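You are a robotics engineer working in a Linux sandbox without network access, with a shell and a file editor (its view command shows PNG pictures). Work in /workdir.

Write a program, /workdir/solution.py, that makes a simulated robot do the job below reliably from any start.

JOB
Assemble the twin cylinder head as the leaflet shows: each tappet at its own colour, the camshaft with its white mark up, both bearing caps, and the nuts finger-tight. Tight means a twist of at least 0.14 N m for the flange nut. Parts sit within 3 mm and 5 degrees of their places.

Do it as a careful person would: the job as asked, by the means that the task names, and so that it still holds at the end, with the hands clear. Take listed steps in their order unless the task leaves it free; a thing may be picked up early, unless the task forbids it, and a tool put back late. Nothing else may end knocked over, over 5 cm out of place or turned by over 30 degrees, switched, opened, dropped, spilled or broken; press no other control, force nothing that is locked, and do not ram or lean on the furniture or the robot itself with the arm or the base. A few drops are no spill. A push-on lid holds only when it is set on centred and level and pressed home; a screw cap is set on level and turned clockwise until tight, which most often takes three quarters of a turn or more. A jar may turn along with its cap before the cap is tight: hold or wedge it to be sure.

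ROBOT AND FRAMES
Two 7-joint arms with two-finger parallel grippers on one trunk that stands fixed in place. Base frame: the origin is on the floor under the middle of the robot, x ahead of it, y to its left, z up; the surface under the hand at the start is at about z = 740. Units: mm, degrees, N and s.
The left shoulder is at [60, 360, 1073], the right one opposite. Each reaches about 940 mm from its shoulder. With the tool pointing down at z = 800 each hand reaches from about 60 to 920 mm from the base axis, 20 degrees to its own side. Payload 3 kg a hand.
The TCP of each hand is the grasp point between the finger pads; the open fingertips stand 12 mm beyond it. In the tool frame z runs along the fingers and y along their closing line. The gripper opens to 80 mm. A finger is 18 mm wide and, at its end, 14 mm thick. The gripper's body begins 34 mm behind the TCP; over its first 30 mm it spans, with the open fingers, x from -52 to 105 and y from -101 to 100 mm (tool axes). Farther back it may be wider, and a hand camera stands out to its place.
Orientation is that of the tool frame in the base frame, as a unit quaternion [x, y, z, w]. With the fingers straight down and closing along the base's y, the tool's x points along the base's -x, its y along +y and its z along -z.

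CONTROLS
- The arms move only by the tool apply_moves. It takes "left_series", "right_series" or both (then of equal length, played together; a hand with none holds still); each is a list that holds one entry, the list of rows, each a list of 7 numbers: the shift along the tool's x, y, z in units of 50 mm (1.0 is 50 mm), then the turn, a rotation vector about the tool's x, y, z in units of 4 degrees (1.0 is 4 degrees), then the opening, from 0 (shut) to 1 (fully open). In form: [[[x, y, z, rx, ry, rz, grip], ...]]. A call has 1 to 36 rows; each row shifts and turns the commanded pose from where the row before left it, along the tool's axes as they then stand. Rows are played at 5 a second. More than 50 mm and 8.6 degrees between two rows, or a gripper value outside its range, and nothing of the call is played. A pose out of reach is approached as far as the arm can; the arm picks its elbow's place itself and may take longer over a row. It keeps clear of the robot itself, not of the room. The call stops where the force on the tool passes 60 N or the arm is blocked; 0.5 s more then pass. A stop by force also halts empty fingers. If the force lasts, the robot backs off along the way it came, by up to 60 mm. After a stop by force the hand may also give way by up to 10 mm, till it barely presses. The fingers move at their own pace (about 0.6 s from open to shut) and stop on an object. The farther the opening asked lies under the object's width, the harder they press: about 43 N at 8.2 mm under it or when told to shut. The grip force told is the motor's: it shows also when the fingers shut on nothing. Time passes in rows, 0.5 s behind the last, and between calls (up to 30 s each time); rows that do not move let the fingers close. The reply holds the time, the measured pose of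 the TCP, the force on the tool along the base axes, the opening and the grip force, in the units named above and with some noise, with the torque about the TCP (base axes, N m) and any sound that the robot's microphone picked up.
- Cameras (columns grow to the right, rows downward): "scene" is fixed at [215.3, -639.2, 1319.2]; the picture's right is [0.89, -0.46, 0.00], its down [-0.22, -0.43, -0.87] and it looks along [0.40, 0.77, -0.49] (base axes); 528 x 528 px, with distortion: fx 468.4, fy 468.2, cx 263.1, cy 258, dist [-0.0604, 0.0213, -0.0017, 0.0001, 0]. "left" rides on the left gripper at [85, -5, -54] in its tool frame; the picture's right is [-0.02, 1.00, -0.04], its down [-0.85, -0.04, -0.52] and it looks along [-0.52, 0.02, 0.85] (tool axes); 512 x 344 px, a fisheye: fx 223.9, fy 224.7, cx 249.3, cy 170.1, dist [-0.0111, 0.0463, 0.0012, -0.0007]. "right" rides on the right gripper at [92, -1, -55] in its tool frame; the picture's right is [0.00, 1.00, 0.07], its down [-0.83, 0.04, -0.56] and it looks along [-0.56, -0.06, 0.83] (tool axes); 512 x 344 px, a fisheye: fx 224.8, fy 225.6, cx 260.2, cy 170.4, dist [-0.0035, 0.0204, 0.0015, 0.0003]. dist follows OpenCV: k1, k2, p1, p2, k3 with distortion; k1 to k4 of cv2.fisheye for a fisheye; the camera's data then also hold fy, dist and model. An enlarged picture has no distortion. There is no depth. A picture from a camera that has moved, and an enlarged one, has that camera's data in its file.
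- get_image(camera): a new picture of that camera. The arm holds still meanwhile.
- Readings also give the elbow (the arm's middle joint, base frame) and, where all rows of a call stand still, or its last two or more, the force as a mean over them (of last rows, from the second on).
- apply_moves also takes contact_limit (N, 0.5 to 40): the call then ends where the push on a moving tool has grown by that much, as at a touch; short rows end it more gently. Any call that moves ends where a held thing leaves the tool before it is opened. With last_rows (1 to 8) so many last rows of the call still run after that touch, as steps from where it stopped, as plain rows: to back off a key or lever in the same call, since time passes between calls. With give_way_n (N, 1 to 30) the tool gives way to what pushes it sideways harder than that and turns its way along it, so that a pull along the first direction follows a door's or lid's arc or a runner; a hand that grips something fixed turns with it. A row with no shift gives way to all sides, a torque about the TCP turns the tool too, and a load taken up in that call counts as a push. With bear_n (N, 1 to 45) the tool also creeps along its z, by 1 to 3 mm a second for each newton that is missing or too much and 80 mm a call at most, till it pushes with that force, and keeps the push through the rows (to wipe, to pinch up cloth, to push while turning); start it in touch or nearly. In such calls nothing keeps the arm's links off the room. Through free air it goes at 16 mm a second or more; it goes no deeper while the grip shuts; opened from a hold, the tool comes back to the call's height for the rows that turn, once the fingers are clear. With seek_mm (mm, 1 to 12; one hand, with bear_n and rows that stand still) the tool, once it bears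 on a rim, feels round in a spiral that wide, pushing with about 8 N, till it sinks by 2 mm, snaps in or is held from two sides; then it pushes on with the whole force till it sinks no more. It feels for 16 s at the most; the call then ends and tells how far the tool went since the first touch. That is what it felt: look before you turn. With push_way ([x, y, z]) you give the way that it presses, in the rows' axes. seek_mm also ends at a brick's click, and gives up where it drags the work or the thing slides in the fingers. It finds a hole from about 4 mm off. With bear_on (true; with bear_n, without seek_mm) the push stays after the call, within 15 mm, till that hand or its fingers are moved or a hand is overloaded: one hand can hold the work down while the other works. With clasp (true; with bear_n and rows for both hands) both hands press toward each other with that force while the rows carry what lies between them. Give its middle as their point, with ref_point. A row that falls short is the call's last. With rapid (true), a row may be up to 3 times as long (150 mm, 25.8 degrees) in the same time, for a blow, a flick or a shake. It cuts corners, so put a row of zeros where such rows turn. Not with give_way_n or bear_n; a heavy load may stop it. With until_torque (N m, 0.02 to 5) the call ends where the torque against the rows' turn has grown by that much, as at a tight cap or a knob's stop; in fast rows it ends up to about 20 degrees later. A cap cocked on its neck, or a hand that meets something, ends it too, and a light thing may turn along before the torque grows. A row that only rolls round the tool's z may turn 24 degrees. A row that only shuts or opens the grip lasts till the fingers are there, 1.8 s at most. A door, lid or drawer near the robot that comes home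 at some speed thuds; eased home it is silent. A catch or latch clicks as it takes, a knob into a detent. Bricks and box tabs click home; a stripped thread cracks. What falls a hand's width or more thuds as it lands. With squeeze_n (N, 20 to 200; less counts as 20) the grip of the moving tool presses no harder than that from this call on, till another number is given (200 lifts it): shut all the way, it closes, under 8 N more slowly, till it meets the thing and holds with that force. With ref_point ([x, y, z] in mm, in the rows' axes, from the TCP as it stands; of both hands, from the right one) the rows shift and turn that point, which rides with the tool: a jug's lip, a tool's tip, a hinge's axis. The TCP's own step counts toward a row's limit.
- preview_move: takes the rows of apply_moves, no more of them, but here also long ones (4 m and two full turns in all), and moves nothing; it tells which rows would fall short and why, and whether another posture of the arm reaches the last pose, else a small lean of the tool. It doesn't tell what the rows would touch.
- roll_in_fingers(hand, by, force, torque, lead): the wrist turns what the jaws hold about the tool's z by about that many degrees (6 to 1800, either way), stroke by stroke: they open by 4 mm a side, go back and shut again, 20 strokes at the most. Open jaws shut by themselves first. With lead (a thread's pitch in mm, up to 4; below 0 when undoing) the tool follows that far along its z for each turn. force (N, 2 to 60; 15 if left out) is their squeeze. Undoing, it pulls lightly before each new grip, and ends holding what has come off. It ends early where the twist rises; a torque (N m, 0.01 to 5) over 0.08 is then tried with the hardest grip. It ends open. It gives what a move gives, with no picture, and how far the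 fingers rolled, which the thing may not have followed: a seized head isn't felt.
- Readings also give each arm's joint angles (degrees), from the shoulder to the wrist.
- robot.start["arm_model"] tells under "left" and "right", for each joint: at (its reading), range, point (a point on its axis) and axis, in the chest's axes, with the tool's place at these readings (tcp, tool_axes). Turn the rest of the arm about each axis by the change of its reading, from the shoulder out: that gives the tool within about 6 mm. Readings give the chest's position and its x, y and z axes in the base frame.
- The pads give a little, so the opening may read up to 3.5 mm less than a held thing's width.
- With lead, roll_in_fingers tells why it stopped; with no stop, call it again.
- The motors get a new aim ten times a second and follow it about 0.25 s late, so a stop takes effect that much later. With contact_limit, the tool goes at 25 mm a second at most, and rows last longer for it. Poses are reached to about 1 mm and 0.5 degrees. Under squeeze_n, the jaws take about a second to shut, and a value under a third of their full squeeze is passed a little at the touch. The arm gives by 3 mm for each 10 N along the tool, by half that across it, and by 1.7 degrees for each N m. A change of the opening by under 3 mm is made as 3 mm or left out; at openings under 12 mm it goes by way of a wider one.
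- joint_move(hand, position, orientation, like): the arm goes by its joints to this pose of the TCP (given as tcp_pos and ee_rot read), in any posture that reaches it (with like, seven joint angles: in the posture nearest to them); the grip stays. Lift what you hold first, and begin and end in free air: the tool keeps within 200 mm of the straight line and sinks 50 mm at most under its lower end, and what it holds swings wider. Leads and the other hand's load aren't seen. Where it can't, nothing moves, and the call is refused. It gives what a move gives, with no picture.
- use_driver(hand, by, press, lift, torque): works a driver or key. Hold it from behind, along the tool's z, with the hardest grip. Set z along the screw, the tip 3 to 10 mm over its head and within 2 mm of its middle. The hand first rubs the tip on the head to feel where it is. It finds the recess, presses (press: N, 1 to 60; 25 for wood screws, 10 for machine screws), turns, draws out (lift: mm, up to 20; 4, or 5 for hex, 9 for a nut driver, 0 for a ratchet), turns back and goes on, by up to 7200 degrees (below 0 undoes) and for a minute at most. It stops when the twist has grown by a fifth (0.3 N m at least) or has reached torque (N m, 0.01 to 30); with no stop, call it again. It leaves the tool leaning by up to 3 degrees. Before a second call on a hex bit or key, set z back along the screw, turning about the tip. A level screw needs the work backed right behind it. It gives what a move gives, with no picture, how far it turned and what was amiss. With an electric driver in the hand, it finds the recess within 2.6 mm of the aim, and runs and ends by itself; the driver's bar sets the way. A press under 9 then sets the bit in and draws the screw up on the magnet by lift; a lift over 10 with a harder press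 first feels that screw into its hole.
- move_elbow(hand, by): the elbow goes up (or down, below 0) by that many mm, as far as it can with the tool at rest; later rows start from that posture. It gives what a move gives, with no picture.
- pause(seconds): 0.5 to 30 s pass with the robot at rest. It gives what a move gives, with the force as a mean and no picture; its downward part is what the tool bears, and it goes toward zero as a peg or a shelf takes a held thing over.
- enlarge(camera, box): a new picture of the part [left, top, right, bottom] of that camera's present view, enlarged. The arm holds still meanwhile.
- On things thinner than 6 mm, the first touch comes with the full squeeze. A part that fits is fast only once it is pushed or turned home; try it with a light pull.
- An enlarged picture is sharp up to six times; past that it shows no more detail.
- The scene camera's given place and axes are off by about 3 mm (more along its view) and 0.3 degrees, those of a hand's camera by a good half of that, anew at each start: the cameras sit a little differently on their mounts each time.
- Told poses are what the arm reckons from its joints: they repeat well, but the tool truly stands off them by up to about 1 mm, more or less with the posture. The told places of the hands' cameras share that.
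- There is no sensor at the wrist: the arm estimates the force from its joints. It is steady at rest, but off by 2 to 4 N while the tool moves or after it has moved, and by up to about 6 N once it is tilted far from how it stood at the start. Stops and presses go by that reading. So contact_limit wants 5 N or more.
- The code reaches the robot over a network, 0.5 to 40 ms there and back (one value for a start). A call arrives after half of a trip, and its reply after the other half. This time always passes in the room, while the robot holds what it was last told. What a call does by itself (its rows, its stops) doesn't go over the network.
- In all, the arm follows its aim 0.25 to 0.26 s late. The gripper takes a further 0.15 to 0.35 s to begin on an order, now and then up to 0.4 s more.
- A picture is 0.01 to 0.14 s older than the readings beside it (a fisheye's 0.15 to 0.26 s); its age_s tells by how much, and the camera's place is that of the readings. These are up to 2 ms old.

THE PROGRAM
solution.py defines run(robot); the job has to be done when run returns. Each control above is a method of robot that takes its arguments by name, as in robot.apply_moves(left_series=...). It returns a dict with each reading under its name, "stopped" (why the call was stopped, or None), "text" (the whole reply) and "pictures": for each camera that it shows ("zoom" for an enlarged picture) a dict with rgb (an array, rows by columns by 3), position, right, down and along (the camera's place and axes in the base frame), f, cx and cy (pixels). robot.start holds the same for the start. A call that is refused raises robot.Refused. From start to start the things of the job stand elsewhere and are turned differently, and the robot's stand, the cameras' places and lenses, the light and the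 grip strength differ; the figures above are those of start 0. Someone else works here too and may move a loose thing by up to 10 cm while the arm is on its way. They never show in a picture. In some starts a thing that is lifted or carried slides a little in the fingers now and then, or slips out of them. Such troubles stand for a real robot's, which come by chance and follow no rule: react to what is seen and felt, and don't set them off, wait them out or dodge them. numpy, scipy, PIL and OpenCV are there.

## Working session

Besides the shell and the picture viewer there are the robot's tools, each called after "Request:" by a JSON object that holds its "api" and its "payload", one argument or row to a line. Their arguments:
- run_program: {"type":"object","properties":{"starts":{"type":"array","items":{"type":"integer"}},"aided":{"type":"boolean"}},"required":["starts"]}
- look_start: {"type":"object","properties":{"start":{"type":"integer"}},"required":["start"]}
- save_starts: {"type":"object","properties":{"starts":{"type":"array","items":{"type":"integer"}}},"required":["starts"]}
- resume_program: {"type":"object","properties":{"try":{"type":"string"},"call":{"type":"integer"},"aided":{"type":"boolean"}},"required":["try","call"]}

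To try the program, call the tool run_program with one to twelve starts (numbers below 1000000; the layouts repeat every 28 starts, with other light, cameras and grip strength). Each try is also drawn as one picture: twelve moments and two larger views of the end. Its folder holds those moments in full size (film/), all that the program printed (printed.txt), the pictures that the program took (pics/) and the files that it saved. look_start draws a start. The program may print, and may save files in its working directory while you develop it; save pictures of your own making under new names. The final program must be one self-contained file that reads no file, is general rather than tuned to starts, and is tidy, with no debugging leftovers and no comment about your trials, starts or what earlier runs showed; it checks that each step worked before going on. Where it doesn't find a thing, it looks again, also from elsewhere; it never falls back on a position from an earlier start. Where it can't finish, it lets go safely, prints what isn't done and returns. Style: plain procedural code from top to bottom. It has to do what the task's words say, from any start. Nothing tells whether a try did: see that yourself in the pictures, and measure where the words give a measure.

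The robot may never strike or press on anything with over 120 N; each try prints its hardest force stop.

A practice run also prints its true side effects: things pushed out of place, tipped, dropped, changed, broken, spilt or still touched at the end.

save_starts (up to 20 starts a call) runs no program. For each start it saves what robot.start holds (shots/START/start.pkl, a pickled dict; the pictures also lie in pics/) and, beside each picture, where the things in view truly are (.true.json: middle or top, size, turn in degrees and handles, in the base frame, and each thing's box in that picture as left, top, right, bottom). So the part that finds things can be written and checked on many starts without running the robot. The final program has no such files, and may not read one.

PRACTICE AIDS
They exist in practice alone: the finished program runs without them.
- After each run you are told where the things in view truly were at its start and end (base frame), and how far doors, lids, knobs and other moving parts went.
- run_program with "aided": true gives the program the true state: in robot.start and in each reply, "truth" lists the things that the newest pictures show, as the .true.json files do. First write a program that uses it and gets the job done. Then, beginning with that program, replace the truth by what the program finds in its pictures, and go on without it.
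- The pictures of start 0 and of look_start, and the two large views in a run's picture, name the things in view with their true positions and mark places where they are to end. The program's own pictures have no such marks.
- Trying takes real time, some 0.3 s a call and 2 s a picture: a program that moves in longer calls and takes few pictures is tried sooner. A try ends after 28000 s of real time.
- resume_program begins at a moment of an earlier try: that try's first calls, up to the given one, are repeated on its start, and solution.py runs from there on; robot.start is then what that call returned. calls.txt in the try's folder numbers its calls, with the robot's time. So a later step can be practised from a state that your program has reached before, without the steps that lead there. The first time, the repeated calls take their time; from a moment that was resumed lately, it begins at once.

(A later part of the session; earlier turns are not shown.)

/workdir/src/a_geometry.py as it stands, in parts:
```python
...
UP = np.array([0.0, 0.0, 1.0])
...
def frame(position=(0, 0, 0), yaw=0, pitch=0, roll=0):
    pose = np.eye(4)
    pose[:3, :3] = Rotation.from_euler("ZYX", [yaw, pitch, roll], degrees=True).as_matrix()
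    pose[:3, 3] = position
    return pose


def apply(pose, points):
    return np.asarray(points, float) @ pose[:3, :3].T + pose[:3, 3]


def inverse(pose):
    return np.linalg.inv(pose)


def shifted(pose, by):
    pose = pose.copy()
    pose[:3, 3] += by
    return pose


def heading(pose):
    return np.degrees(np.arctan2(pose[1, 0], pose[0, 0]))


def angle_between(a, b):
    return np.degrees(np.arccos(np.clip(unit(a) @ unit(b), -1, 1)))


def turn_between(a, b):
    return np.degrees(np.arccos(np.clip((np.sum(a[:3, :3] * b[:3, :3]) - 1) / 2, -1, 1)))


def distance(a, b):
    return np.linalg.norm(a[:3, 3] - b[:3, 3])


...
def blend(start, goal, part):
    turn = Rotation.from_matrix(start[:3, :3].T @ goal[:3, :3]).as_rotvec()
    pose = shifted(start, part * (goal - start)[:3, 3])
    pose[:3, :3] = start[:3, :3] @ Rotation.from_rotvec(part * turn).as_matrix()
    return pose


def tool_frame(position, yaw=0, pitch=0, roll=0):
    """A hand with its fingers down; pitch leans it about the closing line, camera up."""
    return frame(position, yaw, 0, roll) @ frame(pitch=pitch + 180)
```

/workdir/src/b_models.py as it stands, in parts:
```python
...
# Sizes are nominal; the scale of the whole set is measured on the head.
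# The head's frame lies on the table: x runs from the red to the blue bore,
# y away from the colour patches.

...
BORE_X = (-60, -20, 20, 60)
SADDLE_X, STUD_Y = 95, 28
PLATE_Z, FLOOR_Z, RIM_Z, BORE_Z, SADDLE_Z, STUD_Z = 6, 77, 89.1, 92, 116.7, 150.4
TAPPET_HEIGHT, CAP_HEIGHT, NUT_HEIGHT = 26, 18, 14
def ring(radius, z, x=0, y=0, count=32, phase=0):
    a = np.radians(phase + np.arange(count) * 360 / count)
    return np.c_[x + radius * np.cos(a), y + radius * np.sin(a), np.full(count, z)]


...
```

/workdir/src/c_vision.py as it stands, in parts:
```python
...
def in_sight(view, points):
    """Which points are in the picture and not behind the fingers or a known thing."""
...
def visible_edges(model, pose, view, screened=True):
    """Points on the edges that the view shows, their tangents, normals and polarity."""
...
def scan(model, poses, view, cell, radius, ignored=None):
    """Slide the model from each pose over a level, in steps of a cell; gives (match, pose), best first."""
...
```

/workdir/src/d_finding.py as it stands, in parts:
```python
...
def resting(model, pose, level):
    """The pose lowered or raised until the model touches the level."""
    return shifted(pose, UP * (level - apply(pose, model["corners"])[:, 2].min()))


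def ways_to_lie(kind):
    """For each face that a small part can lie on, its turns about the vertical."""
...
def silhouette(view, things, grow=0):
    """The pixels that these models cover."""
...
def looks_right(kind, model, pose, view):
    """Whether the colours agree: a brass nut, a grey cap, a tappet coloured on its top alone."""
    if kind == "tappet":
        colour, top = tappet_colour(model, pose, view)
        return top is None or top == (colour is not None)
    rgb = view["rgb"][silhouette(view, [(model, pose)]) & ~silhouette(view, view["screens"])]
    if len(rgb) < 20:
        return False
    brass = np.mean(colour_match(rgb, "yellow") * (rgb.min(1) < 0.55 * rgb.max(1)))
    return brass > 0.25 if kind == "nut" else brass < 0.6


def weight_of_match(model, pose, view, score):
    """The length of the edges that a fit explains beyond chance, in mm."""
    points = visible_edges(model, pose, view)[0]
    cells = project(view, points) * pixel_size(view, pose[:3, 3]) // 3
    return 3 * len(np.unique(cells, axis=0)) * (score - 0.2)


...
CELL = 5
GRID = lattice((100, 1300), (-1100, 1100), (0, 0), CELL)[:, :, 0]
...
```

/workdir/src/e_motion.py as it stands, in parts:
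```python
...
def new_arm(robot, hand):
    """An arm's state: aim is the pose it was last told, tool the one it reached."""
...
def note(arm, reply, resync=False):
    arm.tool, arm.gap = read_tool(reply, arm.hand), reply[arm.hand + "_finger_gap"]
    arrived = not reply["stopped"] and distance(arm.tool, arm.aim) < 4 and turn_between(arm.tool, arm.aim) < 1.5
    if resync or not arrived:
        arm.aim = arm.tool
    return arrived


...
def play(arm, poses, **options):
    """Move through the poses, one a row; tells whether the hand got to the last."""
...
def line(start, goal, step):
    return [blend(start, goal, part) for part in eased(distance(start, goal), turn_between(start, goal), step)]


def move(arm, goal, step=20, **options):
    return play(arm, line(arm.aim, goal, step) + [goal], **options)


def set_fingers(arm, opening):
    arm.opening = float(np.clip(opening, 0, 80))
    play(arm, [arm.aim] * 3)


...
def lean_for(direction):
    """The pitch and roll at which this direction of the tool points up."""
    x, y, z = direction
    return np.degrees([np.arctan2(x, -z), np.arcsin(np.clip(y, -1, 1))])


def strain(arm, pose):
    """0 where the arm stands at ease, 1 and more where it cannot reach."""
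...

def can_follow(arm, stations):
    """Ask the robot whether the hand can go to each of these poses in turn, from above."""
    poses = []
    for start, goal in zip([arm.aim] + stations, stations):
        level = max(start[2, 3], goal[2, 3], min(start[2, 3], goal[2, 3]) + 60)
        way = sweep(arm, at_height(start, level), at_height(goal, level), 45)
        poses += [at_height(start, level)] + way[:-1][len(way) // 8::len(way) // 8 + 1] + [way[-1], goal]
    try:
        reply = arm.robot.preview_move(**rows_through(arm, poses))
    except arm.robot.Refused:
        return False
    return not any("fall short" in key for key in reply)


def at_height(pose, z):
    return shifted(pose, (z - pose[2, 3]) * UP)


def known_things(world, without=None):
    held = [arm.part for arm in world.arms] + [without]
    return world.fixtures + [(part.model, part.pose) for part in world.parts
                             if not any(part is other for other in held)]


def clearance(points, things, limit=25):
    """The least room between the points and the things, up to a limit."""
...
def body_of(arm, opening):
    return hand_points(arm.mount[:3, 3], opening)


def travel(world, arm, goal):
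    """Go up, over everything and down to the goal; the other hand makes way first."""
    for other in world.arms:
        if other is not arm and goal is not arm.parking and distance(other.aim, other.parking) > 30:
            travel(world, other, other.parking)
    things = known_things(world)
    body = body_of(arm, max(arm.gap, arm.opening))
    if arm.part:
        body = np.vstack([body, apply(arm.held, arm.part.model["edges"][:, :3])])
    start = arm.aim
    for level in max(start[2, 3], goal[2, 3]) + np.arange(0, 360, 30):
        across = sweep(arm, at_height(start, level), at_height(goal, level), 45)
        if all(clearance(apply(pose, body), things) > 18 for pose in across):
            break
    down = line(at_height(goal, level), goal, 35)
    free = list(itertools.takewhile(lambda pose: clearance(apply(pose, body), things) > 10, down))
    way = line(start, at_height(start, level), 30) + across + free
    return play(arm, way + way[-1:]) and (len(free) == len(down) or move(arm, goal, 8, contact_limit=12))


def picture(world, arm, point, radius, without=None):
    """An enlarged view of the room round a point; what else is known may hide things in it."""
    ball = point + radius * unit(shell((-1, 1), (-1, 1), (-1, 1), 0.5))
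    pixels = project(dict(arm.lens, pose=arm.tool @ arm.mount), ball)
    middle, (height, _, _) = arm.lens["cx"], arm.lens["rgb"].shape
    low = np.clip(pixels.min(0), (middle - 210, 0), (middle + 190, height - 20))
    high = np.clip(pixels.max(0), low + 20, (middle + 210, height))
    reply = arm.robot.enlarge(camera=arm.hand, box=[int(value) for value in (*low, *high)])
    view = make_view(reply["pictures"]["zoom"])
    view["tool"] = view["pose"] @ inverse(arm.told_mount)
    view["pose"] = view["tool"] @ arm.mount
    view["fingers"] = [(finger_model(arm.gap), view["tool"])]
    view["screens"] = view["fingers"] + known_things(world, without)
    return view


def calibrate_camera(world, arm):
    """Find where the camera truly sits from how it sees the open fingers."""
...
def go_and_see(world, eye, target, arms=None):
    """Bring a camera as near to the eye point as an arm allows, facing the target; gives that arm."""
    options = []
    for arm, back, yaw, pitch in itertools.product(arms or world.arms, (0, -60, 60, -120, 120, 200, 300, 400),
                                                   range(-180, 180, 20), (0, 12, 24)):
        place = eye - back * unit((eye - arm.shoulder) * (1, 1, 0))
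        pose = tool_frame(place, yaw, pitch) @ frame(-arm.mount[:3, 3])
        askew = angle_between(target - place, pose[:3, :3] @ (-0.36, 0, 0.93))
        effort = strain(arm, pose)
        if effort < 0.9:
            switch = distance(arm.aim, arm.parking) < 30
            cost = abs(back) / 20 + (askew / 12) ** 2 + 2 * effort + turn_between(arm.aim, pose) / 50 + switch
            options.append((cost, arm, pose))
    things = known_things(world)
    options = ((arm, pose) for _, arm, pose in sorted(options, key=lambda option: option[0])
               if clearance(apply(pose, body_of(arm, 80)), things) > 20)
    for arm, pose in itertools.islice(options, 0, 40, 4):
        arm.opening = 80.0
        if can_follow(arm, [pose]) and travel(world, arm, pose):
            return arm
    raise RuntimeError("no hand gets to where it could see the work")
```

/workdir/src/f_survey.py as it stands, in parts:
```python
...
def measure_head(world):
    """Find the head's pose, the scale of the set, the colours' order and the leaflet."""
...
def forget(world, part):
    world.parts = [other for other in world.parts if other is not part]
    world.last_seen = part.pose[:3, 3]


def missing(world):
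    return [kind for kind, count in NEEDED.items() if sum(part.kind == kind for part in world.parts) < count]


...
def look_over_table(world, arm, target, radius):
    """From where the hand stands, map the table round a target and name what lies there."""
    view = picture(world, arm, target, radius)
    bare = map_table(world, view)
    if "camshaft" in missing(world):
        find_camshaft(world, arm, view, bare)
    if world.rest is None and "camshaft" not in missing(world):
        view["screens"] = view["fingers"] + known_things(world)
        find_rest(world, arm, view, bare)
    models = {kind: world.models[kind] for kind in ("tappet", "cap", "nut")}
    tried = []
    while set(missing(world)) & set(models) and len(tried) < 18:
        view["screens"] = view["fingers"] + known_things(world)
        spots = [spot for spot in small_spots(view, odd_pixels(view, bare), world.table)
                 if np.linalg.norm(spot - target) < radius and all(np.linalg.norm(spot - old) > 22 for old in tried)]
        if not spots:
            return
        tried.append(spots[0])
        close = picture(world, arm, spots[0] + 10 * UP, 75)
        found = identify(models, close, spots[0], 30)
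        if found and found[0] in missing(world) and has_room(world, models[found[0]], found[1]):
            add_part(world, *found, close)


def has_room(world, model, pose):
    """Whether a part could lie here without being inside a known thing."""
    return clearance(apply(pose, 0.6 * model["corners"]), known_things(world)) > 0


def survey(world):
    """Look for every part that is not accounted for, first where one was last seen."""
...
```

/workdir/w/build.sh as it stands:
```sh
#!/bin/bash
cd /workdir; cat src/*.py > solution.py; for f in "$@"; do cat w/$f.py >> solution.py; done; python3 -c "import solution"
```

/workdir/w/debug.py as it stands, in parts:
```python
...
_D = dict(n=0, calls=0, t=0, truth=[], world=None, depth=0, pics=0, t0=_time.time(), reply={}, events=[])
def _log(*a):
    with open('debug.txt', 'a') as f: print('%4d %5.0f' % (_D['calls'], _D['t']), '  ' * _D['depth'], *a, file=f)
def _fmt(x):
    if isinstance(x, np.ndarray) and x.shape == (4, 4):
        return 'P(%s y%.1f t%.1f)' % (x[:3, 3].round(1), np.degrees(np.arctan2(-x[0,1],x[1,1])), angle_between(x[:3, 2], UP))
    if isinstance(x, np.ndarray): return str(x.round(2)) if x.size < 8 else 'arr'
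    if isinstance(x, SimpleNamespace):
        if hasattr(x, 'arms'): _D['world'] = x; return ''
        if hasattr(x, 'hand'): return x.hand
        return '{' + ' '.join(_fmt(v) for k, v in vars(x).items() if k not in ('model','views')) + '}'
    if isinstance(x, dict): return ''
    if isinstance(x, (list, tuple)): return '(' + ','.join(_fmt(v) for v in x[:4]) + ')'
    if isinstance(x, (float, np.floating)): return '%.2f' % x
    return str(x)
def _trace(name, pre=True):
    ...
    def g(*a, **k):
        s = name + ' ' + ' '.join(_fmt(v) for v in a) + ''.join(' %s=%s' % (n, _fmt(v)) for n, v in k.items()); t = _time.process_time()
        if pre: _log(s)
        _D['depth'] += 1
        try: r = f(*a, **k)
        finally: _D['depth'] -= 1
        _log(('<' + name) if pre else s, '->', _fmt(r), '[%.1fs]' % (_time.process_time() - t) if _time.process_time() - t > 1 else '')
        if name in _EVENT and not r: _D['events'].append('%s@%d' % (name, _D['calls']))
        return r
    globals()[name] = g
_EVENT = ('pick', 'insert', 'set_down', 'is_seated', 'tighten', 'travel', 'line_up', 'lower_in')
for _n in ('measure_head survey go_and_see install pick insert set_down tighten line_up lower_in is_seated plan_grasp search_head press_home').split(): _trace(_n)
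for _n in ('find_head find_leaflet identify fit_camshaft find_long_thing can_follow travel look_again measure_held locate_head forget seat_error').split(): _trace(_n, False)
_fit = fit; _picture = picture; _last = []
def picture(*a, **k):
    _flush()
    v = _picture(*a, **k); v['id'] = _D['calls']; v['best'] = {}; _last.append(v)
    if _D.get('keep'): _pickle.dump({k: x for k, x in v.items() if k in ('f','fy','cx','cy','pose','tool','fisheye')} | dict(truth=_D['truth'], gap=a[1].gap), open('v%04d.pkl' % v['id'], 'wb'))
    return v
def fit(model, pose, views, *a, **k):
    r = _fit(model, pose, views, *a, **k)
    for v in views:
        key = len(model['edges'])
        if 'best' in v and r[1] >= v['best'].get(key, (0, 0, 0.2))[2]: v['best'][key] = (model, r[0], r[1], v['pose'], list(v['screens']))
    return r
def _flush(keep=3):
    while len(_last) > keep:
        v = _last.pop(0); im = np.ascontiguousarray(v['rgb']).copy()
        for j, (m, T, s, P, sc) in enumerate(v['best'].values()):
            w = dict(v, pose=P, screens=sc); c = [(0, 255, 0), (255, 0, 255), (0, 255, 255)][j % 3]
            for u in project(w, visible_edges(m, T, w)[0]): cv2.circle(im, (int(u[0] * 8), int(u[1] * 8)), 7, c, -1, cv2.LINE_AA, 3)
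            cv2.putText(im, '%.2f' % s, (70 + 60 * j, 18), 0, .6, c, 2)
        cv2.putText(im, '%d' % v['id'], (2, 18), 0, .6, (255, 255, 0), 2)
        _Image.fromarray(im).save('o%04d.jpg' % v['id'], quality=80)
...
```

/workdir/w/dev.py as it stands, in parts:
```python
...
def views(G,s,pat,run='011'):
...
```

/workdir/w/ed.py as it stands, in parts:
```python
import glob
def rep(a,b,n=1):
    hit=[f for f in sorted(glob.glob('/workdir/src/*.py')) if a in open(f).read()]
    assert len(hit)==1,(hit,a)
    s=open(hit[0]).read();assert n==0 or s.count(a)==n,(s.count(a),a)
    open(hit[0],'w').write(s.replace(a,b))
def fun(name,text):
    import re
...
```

View /workdir/w/m.png

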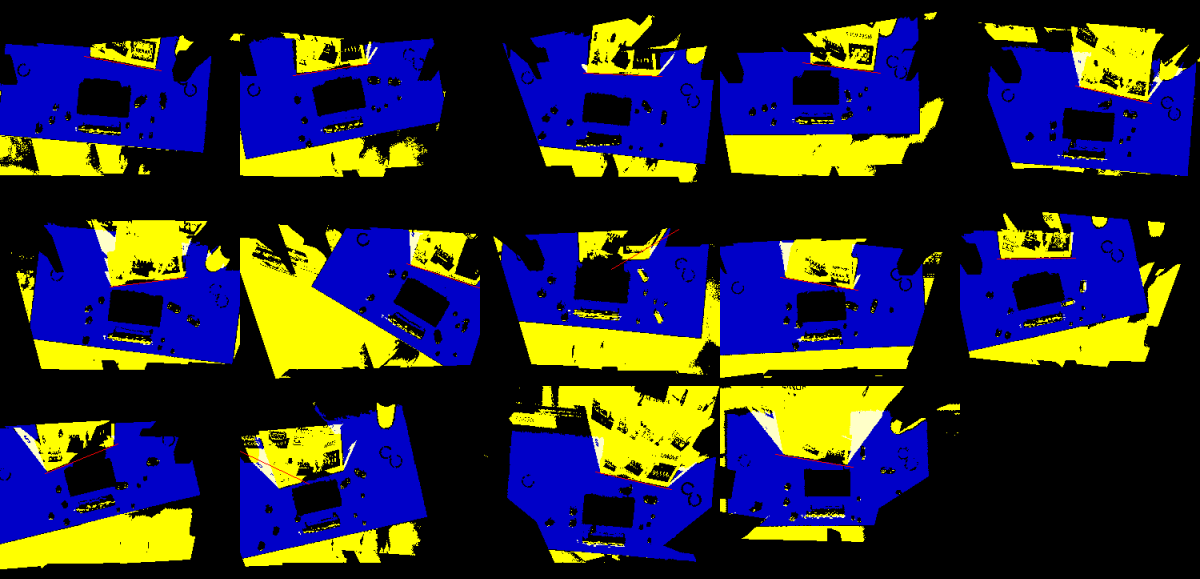

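```bash
cd /workdir && cat > w/e2.py <<'E'
import sys;sys.path.insert(0,'w')
from ed import *
fun('has_room','')
fun('identify','''
def could_lie(model, pose, view):
    """Whether a part at this pose is mostly in sight and not inside a known thing."""
    seen, facing = (len(visible_edges(model, pose, view, screened)[0]) for screened in (True, False))
    return seen > 0.55 * facing and clearance(apply(pose, model["edges"][:, :3]), view["screens"]) > -3.5


def identify(models, view, spot, radius):
    """The small part that lies on the level of a spot and near it: its kind and pose, or None."""
    matches = []
    known = silhouette(view, view["screens"], 3)
    for kind, model in models.items():
        for turns in ways_to_lie(kind):
            poses = [resting(model, shifted(turn, spot), spot[2]) for turn in turns]
            for _, pose in scan(model, poses, view, 1.2 if kind == "cap" else 0.8, radius, 0.7 * known)[:2]:
                pose, score = fit(model, pose, [view], (2, 2, 1, 1, 1, 6), (2.5, 1.5, 1))
                if score > 0.4 and could_lie(model, pose, view) and looks_right(kind, model, pose, view):
                    matches.append((weight_of_match(model, pose, view, score), kind, pose))
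    return max(matches, key=lambda match: match[0])[1:] if matches else None


def refit(part, pose, views, slack, axes=np.eye(3)):
    """A part's pose near the expected one, or None if it does not show there."""
    starts = [pose]
    for k, side in itertools.product(np.nonzero(np.array(slack) >= 2)[0], (-1.5, 1.5)):
        change = np.eye(6)[k] * side * slack[k]
        starts.append(shifted(pose, axes @ change[:3]))
        starts[-1][:3, :3] = Rotation.from_rotvec(axes @ change[3:], degrees=True).as_matrix() @ pose[:3, :3]
    best, found = 0.3 if part.kind == "camshaft" else 0.38, None
    for start, spin in itertools.product(starts, (0, -20, 20) if part.kind == "nut" else (0,)):
        fitted, score = fit(part.model, start @ frame(yaw=spin), views, slack, (4, 2, 1, 1), axes)
        if score > best:
            best, found = score + 0.02, fitted
    return found
''')
rep('''        if found and found[0] in missing(world) and has_room(world, models[found[0]], found[1]):''','''        if found and found[0] in missing(world):''')
rep('''def can_follow(arm, stations):
    """Ask the robot whether the hand can go to each of these poses in turn, from above."""
''','''def make_way(world, arm):
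    for other in world.arms:
        if other is not arm and distance(other.aim, other.parking) > 30:
            travel(world, other, other.parking)


def can_follow(world, arm, stations):
    """Park the other hand and ask whether this one can go to each pose in turn, from above."""
    make_way(world, arm)
''')
rep('''    """Go up, over everything and down to the goal; the other hand makes way first."""
    for other in world.arms:
        if other is not arm and goal is not arm.parking and distance(other.aim, other.parking) > 30:
            travel(world, other, other.parking)
''','''    """Go up, over everything and down to the goal; tells whether the hand got there."""
''')
rep("can_follow(arm, [pose])","can_follow(world, arm, [pose])")
rep('''    view["screens"] = view["fingers"] + known_things(world, without)
    return view''','''    view["screens"] = view["fingers"] + known_things(world, without)
    if arm.part and arm.part is not without:
        view["screens"].append((arm.part.model, view["tool"] @ arm.held))
    return view''')
rep('''# The head's frame lies on the table: x runs from the red to the blue bore,
# y away from the colour patches.''','''# The head's frame lies on the table: x runs along the bores, y away from the colour patches.''')
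E
python3 w/e2.py
cat > src/g_plan.py <<'E'
# ---------------------------------------------------------------- planning a grip

HOVER = 60
ENTRY = {"tappet": 14.5, "camshaft": 15.5, "cap": 33.7, "nut": 15.7}  # a part engages this high over its seat
GUIDED = {"tappet": 7, "camshaft": 2, "cap": 20, "nut": 11}  # and may be let go from this high


def list_seats(world):
    """The parts' places in the leaflet's order, each with all poses at which its part fits."""
    places = [("tappet", colour, (x, 0, FLOOR_Z + 0.5 + TAPPET_HEIGHT / 2), 15)
              for x, colour in zip(BORE_X, world.colours)]
    places += [("camshaft", None, (0, 0, SADDLE_Z), 360)]
    places += [("cap", None, (x, 0, SADDLE_Z + 0.3 + CAP_HEIGHT / 2), 180) for x in (-SADDLE_X, SADDLE_X)]
    places += [("nut", None, (x, y, SADDLE_Z + 0.6 + CAP_HEIGHT + NUT_HEIGHT / 2), 15)
               for x in (-SADDLE_X, SADDLE_X) for y in (STUD_Y, -STUD_Y)]
    return [SimpleNamespace(kind=kind, colour=colour, part=None, done=False,
                            poses=[world.head @ frame(np.multiply(place, world.scale), yaw)
                                   for yaw in range(0, 360, step)])
            for kind, colour, place, step in places]


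def pinches(world, part):
    """Ways to pinch a part: a cost, the point between the pads and their closing line."""
    up = part.pose[2, 2]
    if part.kind == "tappet":
        ways = [(0, (0, 0, 8 * up), across) for across in ring(1, 0, count=24)]
    elif part.kind == "nut":
        ways = [(k % 2 * 1.5, (0, 0, 2.5 * up), across) for k, across in enumerate(ring(1, 0, count=12, phase=30))]
    elif part.kind == "camshaft":
        ways = [(cost, (x, 0, 0), across) for x, cost in ((0, 0), (-40, 2))
                for across in ring(1, 0, count=24)[:, [2, 0, 1]]]
    else:
        ways = [(abs(y) / 8 + abs(skew) / 5, (0, y, 4 * up), frame(pitch=face + skew)[:3, 0])
                for y in (0, -20, 20) for face in range(0, 360, 90) for skew in (0, -18, 18)]
        ways += [(4, (0, 0, 4 * up), (0, side, 0)) for side in (-1, 1)]
    return [(cost, apply(part.pose, np.multiply(point, world.scale)), part.pose[:3, :3] @ across)
            for cost, point, across in ways]


def span(model, held):
    """How wide a held part is between the pads."""
    points = apply(held, model["edges"][:, :3])
    return 2 * abs(points[(abs(points[:, 0]) < 9.5) & (points[:, 2] < 12.5), 1]).max(initial=0)


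def table_lean(held):
    """The pitch and roll, as far as the table allows, that bring a held part nearest to upright."""
    return np.clip(lean_for(held[:3, 2]), (-26, -27), (42, 27))


def room_for(world, points, pose, without=None):
    """The room that points of the hand have at this pose; none if they reach the table."""
    points = apply(pose, points)
    return clearance(points, known_things(world, without), 10) if points[:, 2].min() > world.table + 1 else 0


def distrust(world, arm, pose):
    """A cost for poses like those at which this hand has failed."""
    return 3 * sum(other is arm and distance(pose, failed) < 40 and turn_between(pose, failed) < 25
                   for other, failed in world.failures)


def plan_seating(world, arm, part, held, seat):
    """The cost and the pose at which a part held like this can be seated, or None."""
    if angle_between(held[:3, 2], -UP) > 50 or part.colour != seat.colour:
        return None
    body, options = body_of(arm, span(part.model, held) + 6), []
    for pose in seat.poses:
        tool = shifted(pose @ inverse(held), (GUIDED[part.kind] - 2) * world.scale * UP)
        effort = strain(arm, tool)
        if effort < 1:
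            turn = turn_between(arm.aim, tool) / 60 if arm.part else 0
            options.append((4 * effort + turn + distrust(world, arm, tool), pose, tool))
    best = None
    for cost, pose, tool in sorted(options, key=lambda option: option[0]):
        if best and cost > best[0] - 0.5:
            break
        room = room_for(world, body, tool, part)
        cost += max(0, 5 - room) / 2
        if room > 1 and (not best or cost < best[0]):
            best = cost, pose
    return best


def list_grips(world, part):
    """Every grip on a part that an arm can reach, with a first guess at its cost."""
    grips = []
    for (cost, point, across), pitch in itertools.product(pinches(world, part), (0, 12, -12, 24, -24, 34, 42, -38)):
        yaw, roll = np.degrees([np.arctan2(-across[0], across[1]), np.arcsin(np.clip(across[2], -1, 1))])
        if abs(roll) > 35:
            continue
        below = {"nut": 5.5, "camshaft": 10}.get(part.kind, 7) * world.scale
        beyond = max(3, (below - 9 * abs(np.sin(np.radians(pitch)))) / np.cos(np.radians(pitch)))
        tool = tool_frame(point, yaw, pitch, roll) @ frame((0, 0, beyond - 12))
        held = inverse(tool) @ part.pose
        width = span(part.model, held)
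        tilt_left = angle_between((tool_frame(point, 0, *table_lean(held)) @ held)[:3, 2], UP)
        cost += (abs(pitch) + abs(roll)) / 12 + tilt_left / 3
        for arm, (margin, extra) in itertools.product(world.arms, ((5, 0), (2.2, 2))):
            effort = strain(arm, tool)
            if effort < 1 and width < 77.5:
                detour = turn_between(arm.aim, tool) / 70 + (distance(arm.aim, arm.parking) < 30)
                grips.append(SimpleNamespace(
                    arm=arm, tool=tool, held=held, width=width, opening=min(80, width + 2 * margin), checked=False,
                    cost=cost + extra + 4 * effort + detour + distrust(world, arm, tool)))
    return grips


def further_cost(world, part, seat, grip):
    """What a grip costs in room, in sight of the part and in the work that follows."""
    arm = grip.arm
    room = room_for(world, body_of(arm, grip.opening), grip.tool, part)
    if room < 1:
        return np.inf
    view = dict(arm.lens, pose=shifted(grip.tool, HOVER * UP) @ arm.mount, screens=known_things(world, part))
    unseen = 1 - in_sight(view, apply(part.pose, part.model["edges"][::5, :3]) + UP).mean()
    seating = plan_seating(world, arm, part, grip.held, seat)
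    return (10 - room) / 3 + 12 * unseen + (min(seating[0], 9) if seating else 9)


def plan_grip(world, part, seat):
    """The cheapest grip that the robot can carry out; dear checks are made only as needed."""
    grips = list_grips(world, part)
    while grips:
        grips.sort(key=lambda grip: -grip.cost)
        grip = grips.pop()
        if not grip.checked:
            grip.cost, grip.checked = grip.cost + further_cost(world, part, seat, grip) - 1.5, True
            grips += [grip] if np.isfinite(grip.cost) else []
        elif can_follow(world, grip.arm, [grip.tool]):
            return grip
    raise RuntimeError(f"no hand can take the {part.kind} where it lies")


E
cat > src/h_handle.py <<'E'
# ---------------------------------------------------------------- handling a part


def picture_of(world, arm, part, pose):
    corners = part.model["corners"]
    middle = (corners.min(0) + corners.max(0)) / 2
    return picture(world, arm, apply(pose, middle), np.linalg.norm(corners - middle, axis=1).max() + 14, part)


def look_again(world, arm, part):
    """Measure a loose part from close by; one that is no longer there is forgotten."""
    view = picture_of(world, arm, part, part.pose)
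    tilt = 3 if part.kind == "camshaft" else 0.5
    pose = refit(part, part.pose, [view], (3, 3, 1, tilt, tilt, 4))
    if pose is None or not looks_right(part.kind, part.model, pose, view):
        forget(world, part)
        return False
    part.pose = pose
    return True


def measure_held(world, arm):
    """See how the part sits in the fingers; tells whether it shows there."""
    if arm.gap < 5:
        return False
    view = picture_of(world, arm, arm.part, arm.tool @ arm.held)
    pose = refit(arm.part, view["tool"] @ arm.held, [view], (3, 1, 3, 1.9, 5, 1.9), view["tool"][:3, :3])
    if pose is not None:
        arm.held = inverse(view["tool"]) @ pose
    return pose is not None


def let_go(arm, rise=35):
    """Open the fingers a little and lift them off the part."""
    arm.part.pose, arm.part = arm.tool @ arm.held, None
    set_fingers(arm, arm.gap + 8)
    move(arm, shifted(arm.aim, rise * UP), 8)


def pick(world, part, seat):
    """Grip a part; gives the arm that holds it, or None."""
    grip = plan_grip(world, part, seat)
    for _ in range(3):
        arm, hover = grip.arm, shifted(grip.tool, HOVER * UP)
        arm.opening = grip.opening
        if not travel(world, arm, hover) or not look_again(world, arm, part):
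            world.failures.append((arm, grip.tool))
            return None
        grip = plan_grip(world, part, seat)
        if grip.arm is arm and turn_between(hover, grip.tool) < 50:
            break
    arm, hover = grip.arm, shifted(grip.tool, HOVER * UP)
    arm.opening = grip.opening
    if travel(world, arm, hover) and move(arm, grip.tool, 7, contact_limit=9):
        set_fingers(arm, 0)
        arm.part, arm.held = part, shifted(inverse(arm.tool) @ part.pose, (0, 0, 0))
        arm.held[1, 3] = grip.held[1, 3]
        if abs(arm.gap + 1 - grip.width) < 4.5 and measure_held(world, arm):
            return arm
        arm.part = None
        set_fingers(arm, grip.opening)
    world.failures.append((arm, grip.tool))
    move(arm, shifted(arm.aim, HOVER * UP), 10)
    return None


def places_to_set_down(world, arm, seat):
    """Poses of the hand that lay its part on free table, or the camshaft on its rest, with their costs."""
    part, options = arm.part, []
    body = body_of(arm, arm.gap + 8)
    if part.kind == "camshaft" and world.rest is not None:
        options += [(0, world.rest @ frame((0, 0, 32 * world.scale), yaw, 0, roll) @ inverse(arm.held))
                    for yaw in (0, 180) for roll in range(0, 360, 10)]
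    free = CELL * ndimage.distance_transform_edt(ndimage.binary_closing(world.bare))[::6, ::6]
    free -= np.linalg.norm(part.model["corners"], axis=1).max()
    for yaw in range(0, 360, 30):
        tool = tool_frame(world.table * UP, yaw, *table_lean(arm.held))
        lowest = min(apply(tool @ arm.held, part.model["corners"])[:, 2].min(), apply(tool, body)[:, 2].min() - 2)
        options += [(3 + max(0, 70 - room) / 10 + np.linalg.norm(spot[:2] - arm.tool[:2, 3]) / 150,
                     shifted(tool, spot + (world.table - lowest) * UP))
                    for spot, room in zip(GRID[::6, ::6][free > 25], free[free > 25])]
    aligned = part.kind == "camshaft"
    return [(cost + 5 * strain(arm, tool) + turn_between(arm.aim, tool) / 90 + distrust(world, arm, tool)
             + aligned * turn_between(tool @ arm.held, seat.poses[0]) / 15, tool) for cost, tool in options]


def set_down(world, arm, seat):
    """Lay the held part down, as near upright as can be, to take it anew."""
    part = arm.part
    body = body_of(arm, arm.gap + 8)
    others = [(other.model, other.pose) for other in world.parts if other is not part]
    tools = (tool for _, tool in sorted(places_to_set_down(world, arm, seat), key=lambda option: option[0])
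             if room_for(world, body, tool) > 3
             and clearance(apply(tool @ arm.held, part.model["edges"][:, :3]), others, 40) > 30)
    for tool in itertools.islice(tools, 0, 60, 5):
        if arm.gap > 5 and can_follow(world, arm, [tool]) and travel(world, arm, shifted(tool, 35 * UP)):
            move(arm, tool, 4, contact_limit=8)
            if distance(arm.tool, tool) < 12:
                let_go(arm, HOVER)
                break
    if arm.part and arm.gap > 5:
        raise RuntimeError(f"there is no place to lay the {part.kind} down")
    arm.part = None
    forget(world, part)


def locate_head(world, arm, seat):
    """How far the head stands off its known place, as this camera sees it from here."""
    point = seat.poses[0][:3, 3]
    view = picture(world, arm, point, 120 if seat.kind == "camshaft" else 70)
    pose, score = fit(world.models["head"], world.head, [view], (1.5, 1.5, 1.5, 0.2, 0.2, 0.3), (3, 1.5, 1), pivot=point)
    return pose @ inverse(world.head) if score > 0.25 else np.eye(4)


def line_up(world, arm, seat):
    """Bring the held part right over its seat; gives the hand's pose that would seat it, or None."""
    lift = (ENTRY[seat.kind] * world.scale + 8) * UP
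    offset = None
    for _ in range(5):
        seating = plan_seating(world, arm, arm.part, arm.held, seat)
        if seating is None:
            return None
        goal = (np.eye(4) if offset is None else offset) @ seating[1] @ inverse(arm.held)
        hover = shifted(goal, lift)
        if offset is not None and distance(arm.tool, hover) < 12 and turn_between(arm.tool, hover) < 4:
            move(arm, hover, 2, contact_limit=10)
            for _ in range(3):
                if np.linalg.norm((hover - arm.tool)[:2, 3]) > 0.35:
                    move(arm, shifted(arm.aim, 0.8 * (hover - arm.tool)[:3, 3]), 2, contact_limit=10)
            seat.offset = offset
            return goal if arm.gap > 5 else None
        if can_follow(world, arm, [goal]) and travel(world, arm, shifted(hover, 5 * UP)):
            if not measure_held(world, arm):
                return None
            offset = locate_head(world, arm, seat)
        elif arm.gap > 5:
            world.failures.append((arm, goal))
            measure_held(world, arm)
        else:
            return None
    return None


def lower_in(world, arm, seat, goal, feel):
    """Lower the part as far as the fingers have room; tells whether its seat now guides it."""
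    body, guided = body_of(arm, arm.gap + 8), GUIDED[seat.kind] * world.scale
    lifts = np.arange(7 * world.scale if seat.kind == "nut" else -0.5, guided - 1, 0.5)
    lift = next((lift for lift in lifts if room_for(world, body, shifted(goal, lift * UP)) > 1.5), lifts[-1])
    bottom = at_height(arm.aim, goal[2, 3] + lift)
    move(arm, bottom, 3, contact_limit=12 if seat.kind == "camshaft" else 8)
    if feel and arm.tool[2, 3] > goal[2, 3] + guided and arm.gap > 5:
        play(arm, [arm.aim] * 3, bear_n=8, seek_mm=3, push_way=(-arm.aim[2, :3]).tolist())
    return arm.gap > 5 and arm.tool[2, 3] < goal[2, 3] + guided


def seat_error(world, arm, part, seat):
    """Look at a part in its seat; gives how far it is off in mm and in degrees, or None."""
    view = picture_of(world, arm, part, part.pose)
    slack = (1, 0.5, 2, 5, 1, 0.5) if part.kind == "camshaft" else (0.6, 0.6, 4, 1.9, 1.9, 1.9)
    place = min(seat.poses, key=lambda pose: turn_between(pose, part.pose))
    place = seat.offset @ place
    for start in (place, blend(place, part.pose, 0.5), part.pose)[::-1 if part.kind == "nut" else 1]:
        pose = refit(part, start, [view], slack, world.head[:3, :3])
        if pose is not None:
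            part.pose = pose
            return distance(pose, place), angle_between(pose[:3, 2], place[:3, 2])
    return None


def press_home(world, arm, part):
    """Push on the top of a part with the shut fingers."""
    start = arm.aim
    set_fingers(arm, 0)
    move(arm, shifted(start, (part.pose - start)[:3, 3] * (1, 1, 0)), 5, contact_limit=8)
    move(arm, at_height(arm.aim, part.pose[2, 3] - ENTRY[part.kind] / 2), 3, contact_limit=15)
    move(arm, at_height(arm.aim, start[2, 3]), 8)
    set_fingers(arm, 40)


def insert(world, arm, seat):
    """Put the held part into its seat and let go; tells whether that came about."""
    for attempt in range(3):
        goal = line_up(world, arm, seat)
        if goal is None:
            return False
        if lower_in(world, arm, seat, goal, attempt > 0 and seat.kind != "camshaft"):
            let_go(arm)
            return True
        move(arm, at_height(arm.aim, goal[2, 3] + ENTRY[seat.kind] + 12), 4)
        world.failures.append((arm, goal))
    return False


def sits_well(world, arm, part, seat):
    """Check a part that was let go in its seat, and press it home if it stands high."""
    error = seat_error(world, arm, part, seat)
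    if error and error[0] > 2:
        press_home(world, arm, part)
        error = seat_error(world, arm, part, seat)
    if error is None:
        forget(world, part)
    return error is not None and error[0] < 2 and error[1] < 3


def tighten(world, arm, nut, seat):
    """Run a nut down its stud until it lies on the cap and takes the torque."""
    torques, tight = [0.2, 0.2, 0.17, 0.15, 0.15], False
    for _ in range(10):
        error = seat_error(world, arm, nut, seat)
        if error is None:
            forget(world, nut)
            return False
        down = error[0] < 1.5
        if down and tight:
            return True
        if not torques:
            break
        stud = at_height(seat.offset @ seat.poses[0], nut.pose[2, 3] + 12 - 3 * world.scale)[:3, 3]
        tool = min((tool_frame(stud, heading(nut.pose) + yaw) for yaw in range(0, 360, 60)),
                   key=lambda tool: 4 * strain(arm, tool) + turn_between(arm.aim, tool) / 90)
        arm.opening = 24.0
        move(arm, at_height(tool, arm.aim[2, 3]))
        move(arm, tool, 5, contact_limit=8)
        move(arm, shifted(arm.aim, 0.8 * (tool - arm.tool)[:3, 3]), 2, contact_limit=8)
        reply = arm.robot.roll_in_fingers(hand=arm.hand, by=min(1800, 500 + 360 * error[0] / LEAD), lead=LEAD,
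                                          torque=torques.pop(0) if down else torques[0])
        note(arm, reply, resync=True)
        tight = "torque asked" in (reply["stopped"] or "")
        move(arm, shifted(arm.aim, 25 * UP), 8)
    raise RuntimeError("a nut does not come tight")


def choose_part(world, seat):
    """A loose part for this seat; a tappet that hides its colour is taken last."""
    if seat.kind in missing(world):
        survey(world)
    parts = [part for part in world.parts
             if part.kind == seat.kind and not part.seated and part.colour in (seat.colour, None)]
    if not parts:
        raise RuntimeError(f"a {seat.kind} is nowhere to be seen")
    return min(parts, key=lambda part: (part.colour != seat.colour, distance(part.pose, seat.poses[0])))


def install(world, seat):
    """Fetch a part for a seat and fit it, starting over whenever a step fails."""
    world.failures = []
    for _ in range(16):
        part = choose_part(world, seat)
        arm = pick(world, part, seat)
        if arm is None:
            continue
        if not insert(world, arm, seat):
            part.pose = arm.tool @ arm.held
            set_down(world, arm, seat)
        elif (tighten if seat.kind == "nut" else sits_well)(world, arm, part, seat):
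            seat.part, seat.done, part.seated = part, True, True
            return
    raise RuntimeError(f"a {seat.kind} does not go into its place")


E
sed -i 's/^HOVER = 60/HOVER = 60\nLEAD = 1.25/' src/g_plan.py
cat > src/z_run.py <<'E'
def run(robot):
    arms = [new_arm(robot, hand) for hand in ("left", "right")]
    world = SimpleNamespace(arms=arms, table=740.0, fixtures=[], parts=[], rest=None, last_seen=None,
                            bare=np.zeros(GRID.shape[:2], bool), failures=[])
    for arm in arms:
        calibrate_camera(world, arm)
    measure_head(world)
    survey(world)
    for seat in list_seats(world):
        install(world, seat)
    for arm in arms:
        make_way(world, arm)
E
python3 - <<'E'
import sys;sys.path.insert(0,'/workdir/w')
from ed import *
rep('''    rgb = view["rgb"][silhouette(view, [(model, pose)]) & ~silhouette(view, view["screens"])]
    if len(rgb) < 20:
        return False
''','''    rgb = view["rgb"][silhouette(view, [(model, pose)])]
    if len(rgb) < 20:
        return False
''')
s=open('/workdir/w/debug.py').read()
s=s.replace("is_seated plan_grasp search_head","sits_well search_head").replace("locate_head forget seat_error","locate_head forget seat_error plan_grip").replace("('pick', 'insert', 'set_down', 'is_seated', 'tighten', 'travel', 'line_up', 'lower_in')","('pick', 'sits_well', 'tighten', 'travel', 'line_up', 'lower_in', 'look_again', 'measure_held')")
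s=s.replace("for _n in ('find_head find_leaflet identify fit_camshaft find_long_thing can_follow travel","for _n in ('find_head find_leaflet identify fit_camshaft find_long_thing travel")
s=s.replace("def _flush(keep=3):","""_refit = refit
def refit(part, pose, views, slack, axes=np.eye(3)):
    r = _refit(part, pose, views, slack, axes); b = views[0].get('best', {}).get(len(part.model['edges']), (0, 0, 0))[2]
    _log('  refit', part.kind, '%.2f' % b, None if r is None else ((r - pose)[:3, 3] @ axes, Rotation.from_matrix(r[:3, :3] @ pose[:3, :3].T).as_rotvec(degrees=True) @ axes).__repr__().replace('array', '').replace(' ', ''))
    return r
def _flush(keep=3):""")
s=s.replace("        _log(('<' + name) if pre else s, '->', _fmt(r)","        if name == 'locate_head': _log('  head off', apply(r, a[2].poses[0][:3, 3]) - a[2].poses[0][:3, 3], Rotation.from_matrix(r[:3, :3]).as_rotvec(degrees=True), [round(b[2], 2) for b in _last[-1]['best'].values()]); return r\n        _log(('<' + name) if pre else s, '->', _fmt(r)")
s=s.replace("if hasattr(x, 'hand'): return x.hand","if hasattr(x, 'hand'): return x.hand\n        if hasattr(x, 'poses'): return 'seat' + (str(x.poses[0][:3, 3].round(1)) if _D['depth'] == 0 else '')\n        if hasattr(x, 'checked'): return '%s %s w%.1f c%.1f' % (x.arm.hand, _fmt(x.tool), x.width, x.cost)")
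open('/workdir/w/debug.py','w').write(s)
E
w/build.sh debug
```

```text
(no output)
```

Request:
{"api": "run_program", "payload": {
  "starts": [1]
}}

```text
start 1: the program crashed; ended at 77 s after 59 calls; force stops 0; side effects: ch red is still touched; picture: runs/014_start1/film.png
truly, at the start (base frame, mm): red tappet middle [436.0, 366.0, 745.0], turned 84.0 degrees; yellow tappet middle [673.0, 397.0, 745.0], turned -89.0 degrees; green tappet middle [400.0, 323.0, 745.0], turned -118.0 degrees; blue tappet middle [545.0, 350.0, 745.0], turned 39.0 degrees; camshaft middle [512.0, 112.0, 765.0], turned -79.0 degrees; bearing cap middle [792.0, -85.0, 741.0], turned 174.0 degrees; bearing cap middle [783.0, -209.0, 741.0], turned 175.0 degrees; flange nut middle [612.0, -113.0, 739.0], turned 25.0 degrees; flange nut middle [640.0, -161.0, 739.0], turned -3.0 degrees; flange nut middle [625.0, -81.0, 739.0], turned 162.0 degrees; flange nut middle [687.0, -242.0, 739.0], turned -168.0 degrees
truly, at the end (base frame, mm): red tappet middle [679.0, 191.0, 847.0], turned 156.0 degrees; yellow tappet middle [673.0, 397.0, 745.0], turned -89.0 degrees; green tappet middle [400.0, 323.0, 745.0], turned -118.0 degrees; blue tappet middle [545.0, 350.0, 745.0], turned 39.0 degrees; camshaft middle [512.0, 112.0, 765.0], turned -79.0 degrees; bearing cap middle [792.0, -85.0, 741.0], turned 174.0 degrees; bearing cap middle [783.0, -209.0, 741.0], turned 175.0 degrees; flange nut middle [612.0, -113.0, 739.0], turned 25.0 degrees; flange nut middle [640.0, -161.0, 739.0], turned -3.0 degrees; flange nut middle [625.0, -81.0, 739.0], turned 162.0 degrees; flange nut middle [687.0, -242.0, 739.0], turned -168.0 degrees; leaflet middle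 [973.0, 193.0, 871.0], turned -83.0 degrees
real 82 cpu 16
Traceback (most recent call last):
  File "solution.py", line 1598, in run
    try: _run(_Robot(robot))
         ~~~~^^^^^^^^^^^^^^^
  File "solution.py", line 1511, in run
    install(world, seat)
    ~~~~~~~^^^^^^^^^^^^^
  File "solution.py", line 1544, in g
    try: r = f(*a, **k)
             ~^^^^^^^^^
  File "solution.py", line 1493, in install
    if not insert(world, arm, seat):
           ~~~~~~^^^^^^^^^^^^^^^^^^
  File "solution.py", line 1544, in g
    try: r = f(*a, **k)
             ~^^^^^^^^^
  File "solution.py", line 1424, in insert
    goal = line_up(world, arm, seat)
  File "solution.py", line 1548, in g
    if name in _EVENT and not r: _D['events'].append('%s@%d' % (name, _D['calls']))
                              ^
ValueError: The truth value of an array with more than one element is ambiguous. Use a.any() or a.all()
```

```bash
cd /workdir && sed -i 's/if name in _EVENT and not r:/if name in _EVENT and (r is None or r is False):/' w/debug.py && w/build.sh debug && sed -n '/install/,$p' runs/014_start1/debug.txt | cut -c1-190 | head -30
```

```text
  43    48  install  seat[679.3 191.4 822.6]
  43    48    pick  {tappet P([435.1 364.9 745.3] y-1.0 t0.3) red False} seat
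  44    48      plan_grip  {tappet P([435.1 364.9 745.3] y-1.0 t0.3) red False} seat -> left P([435.2 364.9 758.3] y-151.0 t179.8) w29.8 c-0.3 
  45    59      travel  left P([435.2 364.9 818.3] y-151.0 t179.8) -> True 
  46    59          refit tappet 0.78 (([1.18,0.93,-0.21]),([-0.02,-0.15,0.15]))
  46    59      look_again  left {tappet P([435.1 364.9 745.3] y-1.0 t0.3) red False} -> True 
  47    59      plan_grip  {tappet P([436.3 365.9 745. ] y-0.8 t0.1) red False} seat -> left P([436.3 365.9 758. ] y-150.8 t179.9) w29.8 c-1.1 
  48    60      travel  left P([436.3 365.9 818. ] y-150.8 t179.9) -> True 
  49    64        * apply_moves {'contact_limit': 9} [436.5, 365.8, 758.3] F [-0.1, -1.1, 0.1] gap 40.0 []
  51    66          refit tappet 0.76 (([0.01,0.17,0.17]),([-0.15,0.33,-0.04]))
  51    66      measure_held  left -> True 
  51    66    <pick -> left 
  51    66    insert  left seat
  51    66      line_up  left seat
  53    72        travel  left P([679.1 191.4 863.5] y-79.0 t179.8) -> True 
  54    72            refit tappet 0.81 (([-0.06,-0.02,0.02]),([0.09,-0.05,-0.04]))
  54    72        measure_held  left -> True 
  55    72          head off [0.43 0.2  0.93] [ 0.12  0.1  -0.  ] [np.float64(0.54)]
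  56    74          * apply_moves {'contact_limit': 10} [680.4, 190.9, 859.7] F [-0.6, -0.8, -0.3] gap 28.4 []
  57    75          * apply_moves {'contact_limit': 10} [679.4, 192.5, 859.0] F [-0.3, -0.9, -0.6] gap 28.4 []
  58    76          * apply_moves {'contact_limit': 10} [679.3, 191.2, 858.7] F [-0.6, -0.9, -0.9] gap 28.4 []
  59    77          * apply_moves {'contact_limit': 10} [679.2, 191.2, 859.9] F [-0.4, -0.8, -0.7] gap 28.4 []
  59    77      <line_up -> P([679.6 191.6 836.9] y-79.0 t179.8) 
  59    77  head P([690.6 132.4 732.1] y-79.2 t0.0) 0.9998198481131867 ['P([870.7 184.3 732.1] y-83.2 t0.0)', 'P([513.8  97.8 732. ] y100.9 t0.0)']
  59    77  {camshaft P([514.   97.8 763.7] y-79.1 t0.3) None False} [   0.8 -179.9   31.6]
  59    77  {tappet P([544.6 349.3 744.9] y0.7 t0.3) blue False} [-240.5 -102.6   12.8]
  59    77  {nut P([ 611.6 -112.8  739.1] y56.9 t0.1) None False} [ 226.  -123.7    7. ]
  59    77  {nut P([624.  -81.6 739.1] y72.2 t0.2) None False} [ 197.7 -105.7    7.1]
  59    77  {tappet P([672.1 395.8 745.4] y0.0 t0.2) yellow False} [-262.2   31.4   13.3]
  59    77  {tappet P([399.5 322.4 745. ] y-0.8 t0.1) green False} [-241.4 -250.2   12.9]
```

Request:
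{"api": "run_program", "payload": {
  "starts": [1]
}}

```text
start 1: the program ran to its end; ended at 1322 s after 464 calls; force stops 0; side effects: none; picture: runs/015_start1/film.png
truly, at the start (base frame, mm): red tappet middle [436.0, 366.0, 745.0], turned 84.0 degrees; yellow tappet middle [673.0, 397.0, 745.0], turned -89.0 degrees; green tappet middle [400.0, 323.0, 745.0], turned -118.0 degrees; blue tappet middle [545.0, 350.0, 745.0], turned 39.0 degrees; camshaft middle [512.0, 112.0, 765.0], turned -79.0 degrees; bearing cap middle [792.0, -85.0, 741.0], turned 174.0 degrees; bearing cap middle [783.0, -209.0, 741.0], turned 175.0 degrees; flange nut middle [612.0, -113.0, 739.0], turned 25.0 degrees; flange nut middle [640.0, -161.0, 739.0], turned -3.0 degrees; flange nut middle [625.0, -81.0, 739.0], turned 162.0 degrees; flange nut middle [687.0, -242.0, 739.0], turned -168.0 degrees
truly, at the end (base frame, mm): red tappet middle [680.0, 191.0, 823.0], turned 156.0 degrees; yellow tappet middle [687.0, 152.0, 823.0], turned -138.0 degrees; green tappet middle [695.0, 113.0, 823.0], turned -118.0 degrees; blue tappet middle [702.0, 74.0, 823.0], turned 79.0 degrees; camshaft middle [689.0, 147.0, 850.0], turned -79.0 degrees; bearing cap middle [709.0, 40.0, 859.0], turned 101.0 degrees; bearing cap middle [673.0, 226.0, 859.0], turned -79.0 degrees; flange nut middle [646.0, 220.0, 875.0], turned 121.0 degrees; flange nut middle [737.0, 45.0, 875.0], turned 153.0 degrees; flange nut middle [701.0, 231.0, 875.0], turned -75.0 degrees; flange nut middle [682.0, 34.0, 875.0], turned -50.0 degrees
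real 1230 cpu 46 pick@109 look_again@112 pick@112 line_up@195 travel@214 line_up@214 travel@219 travel@233 line_up@242
```

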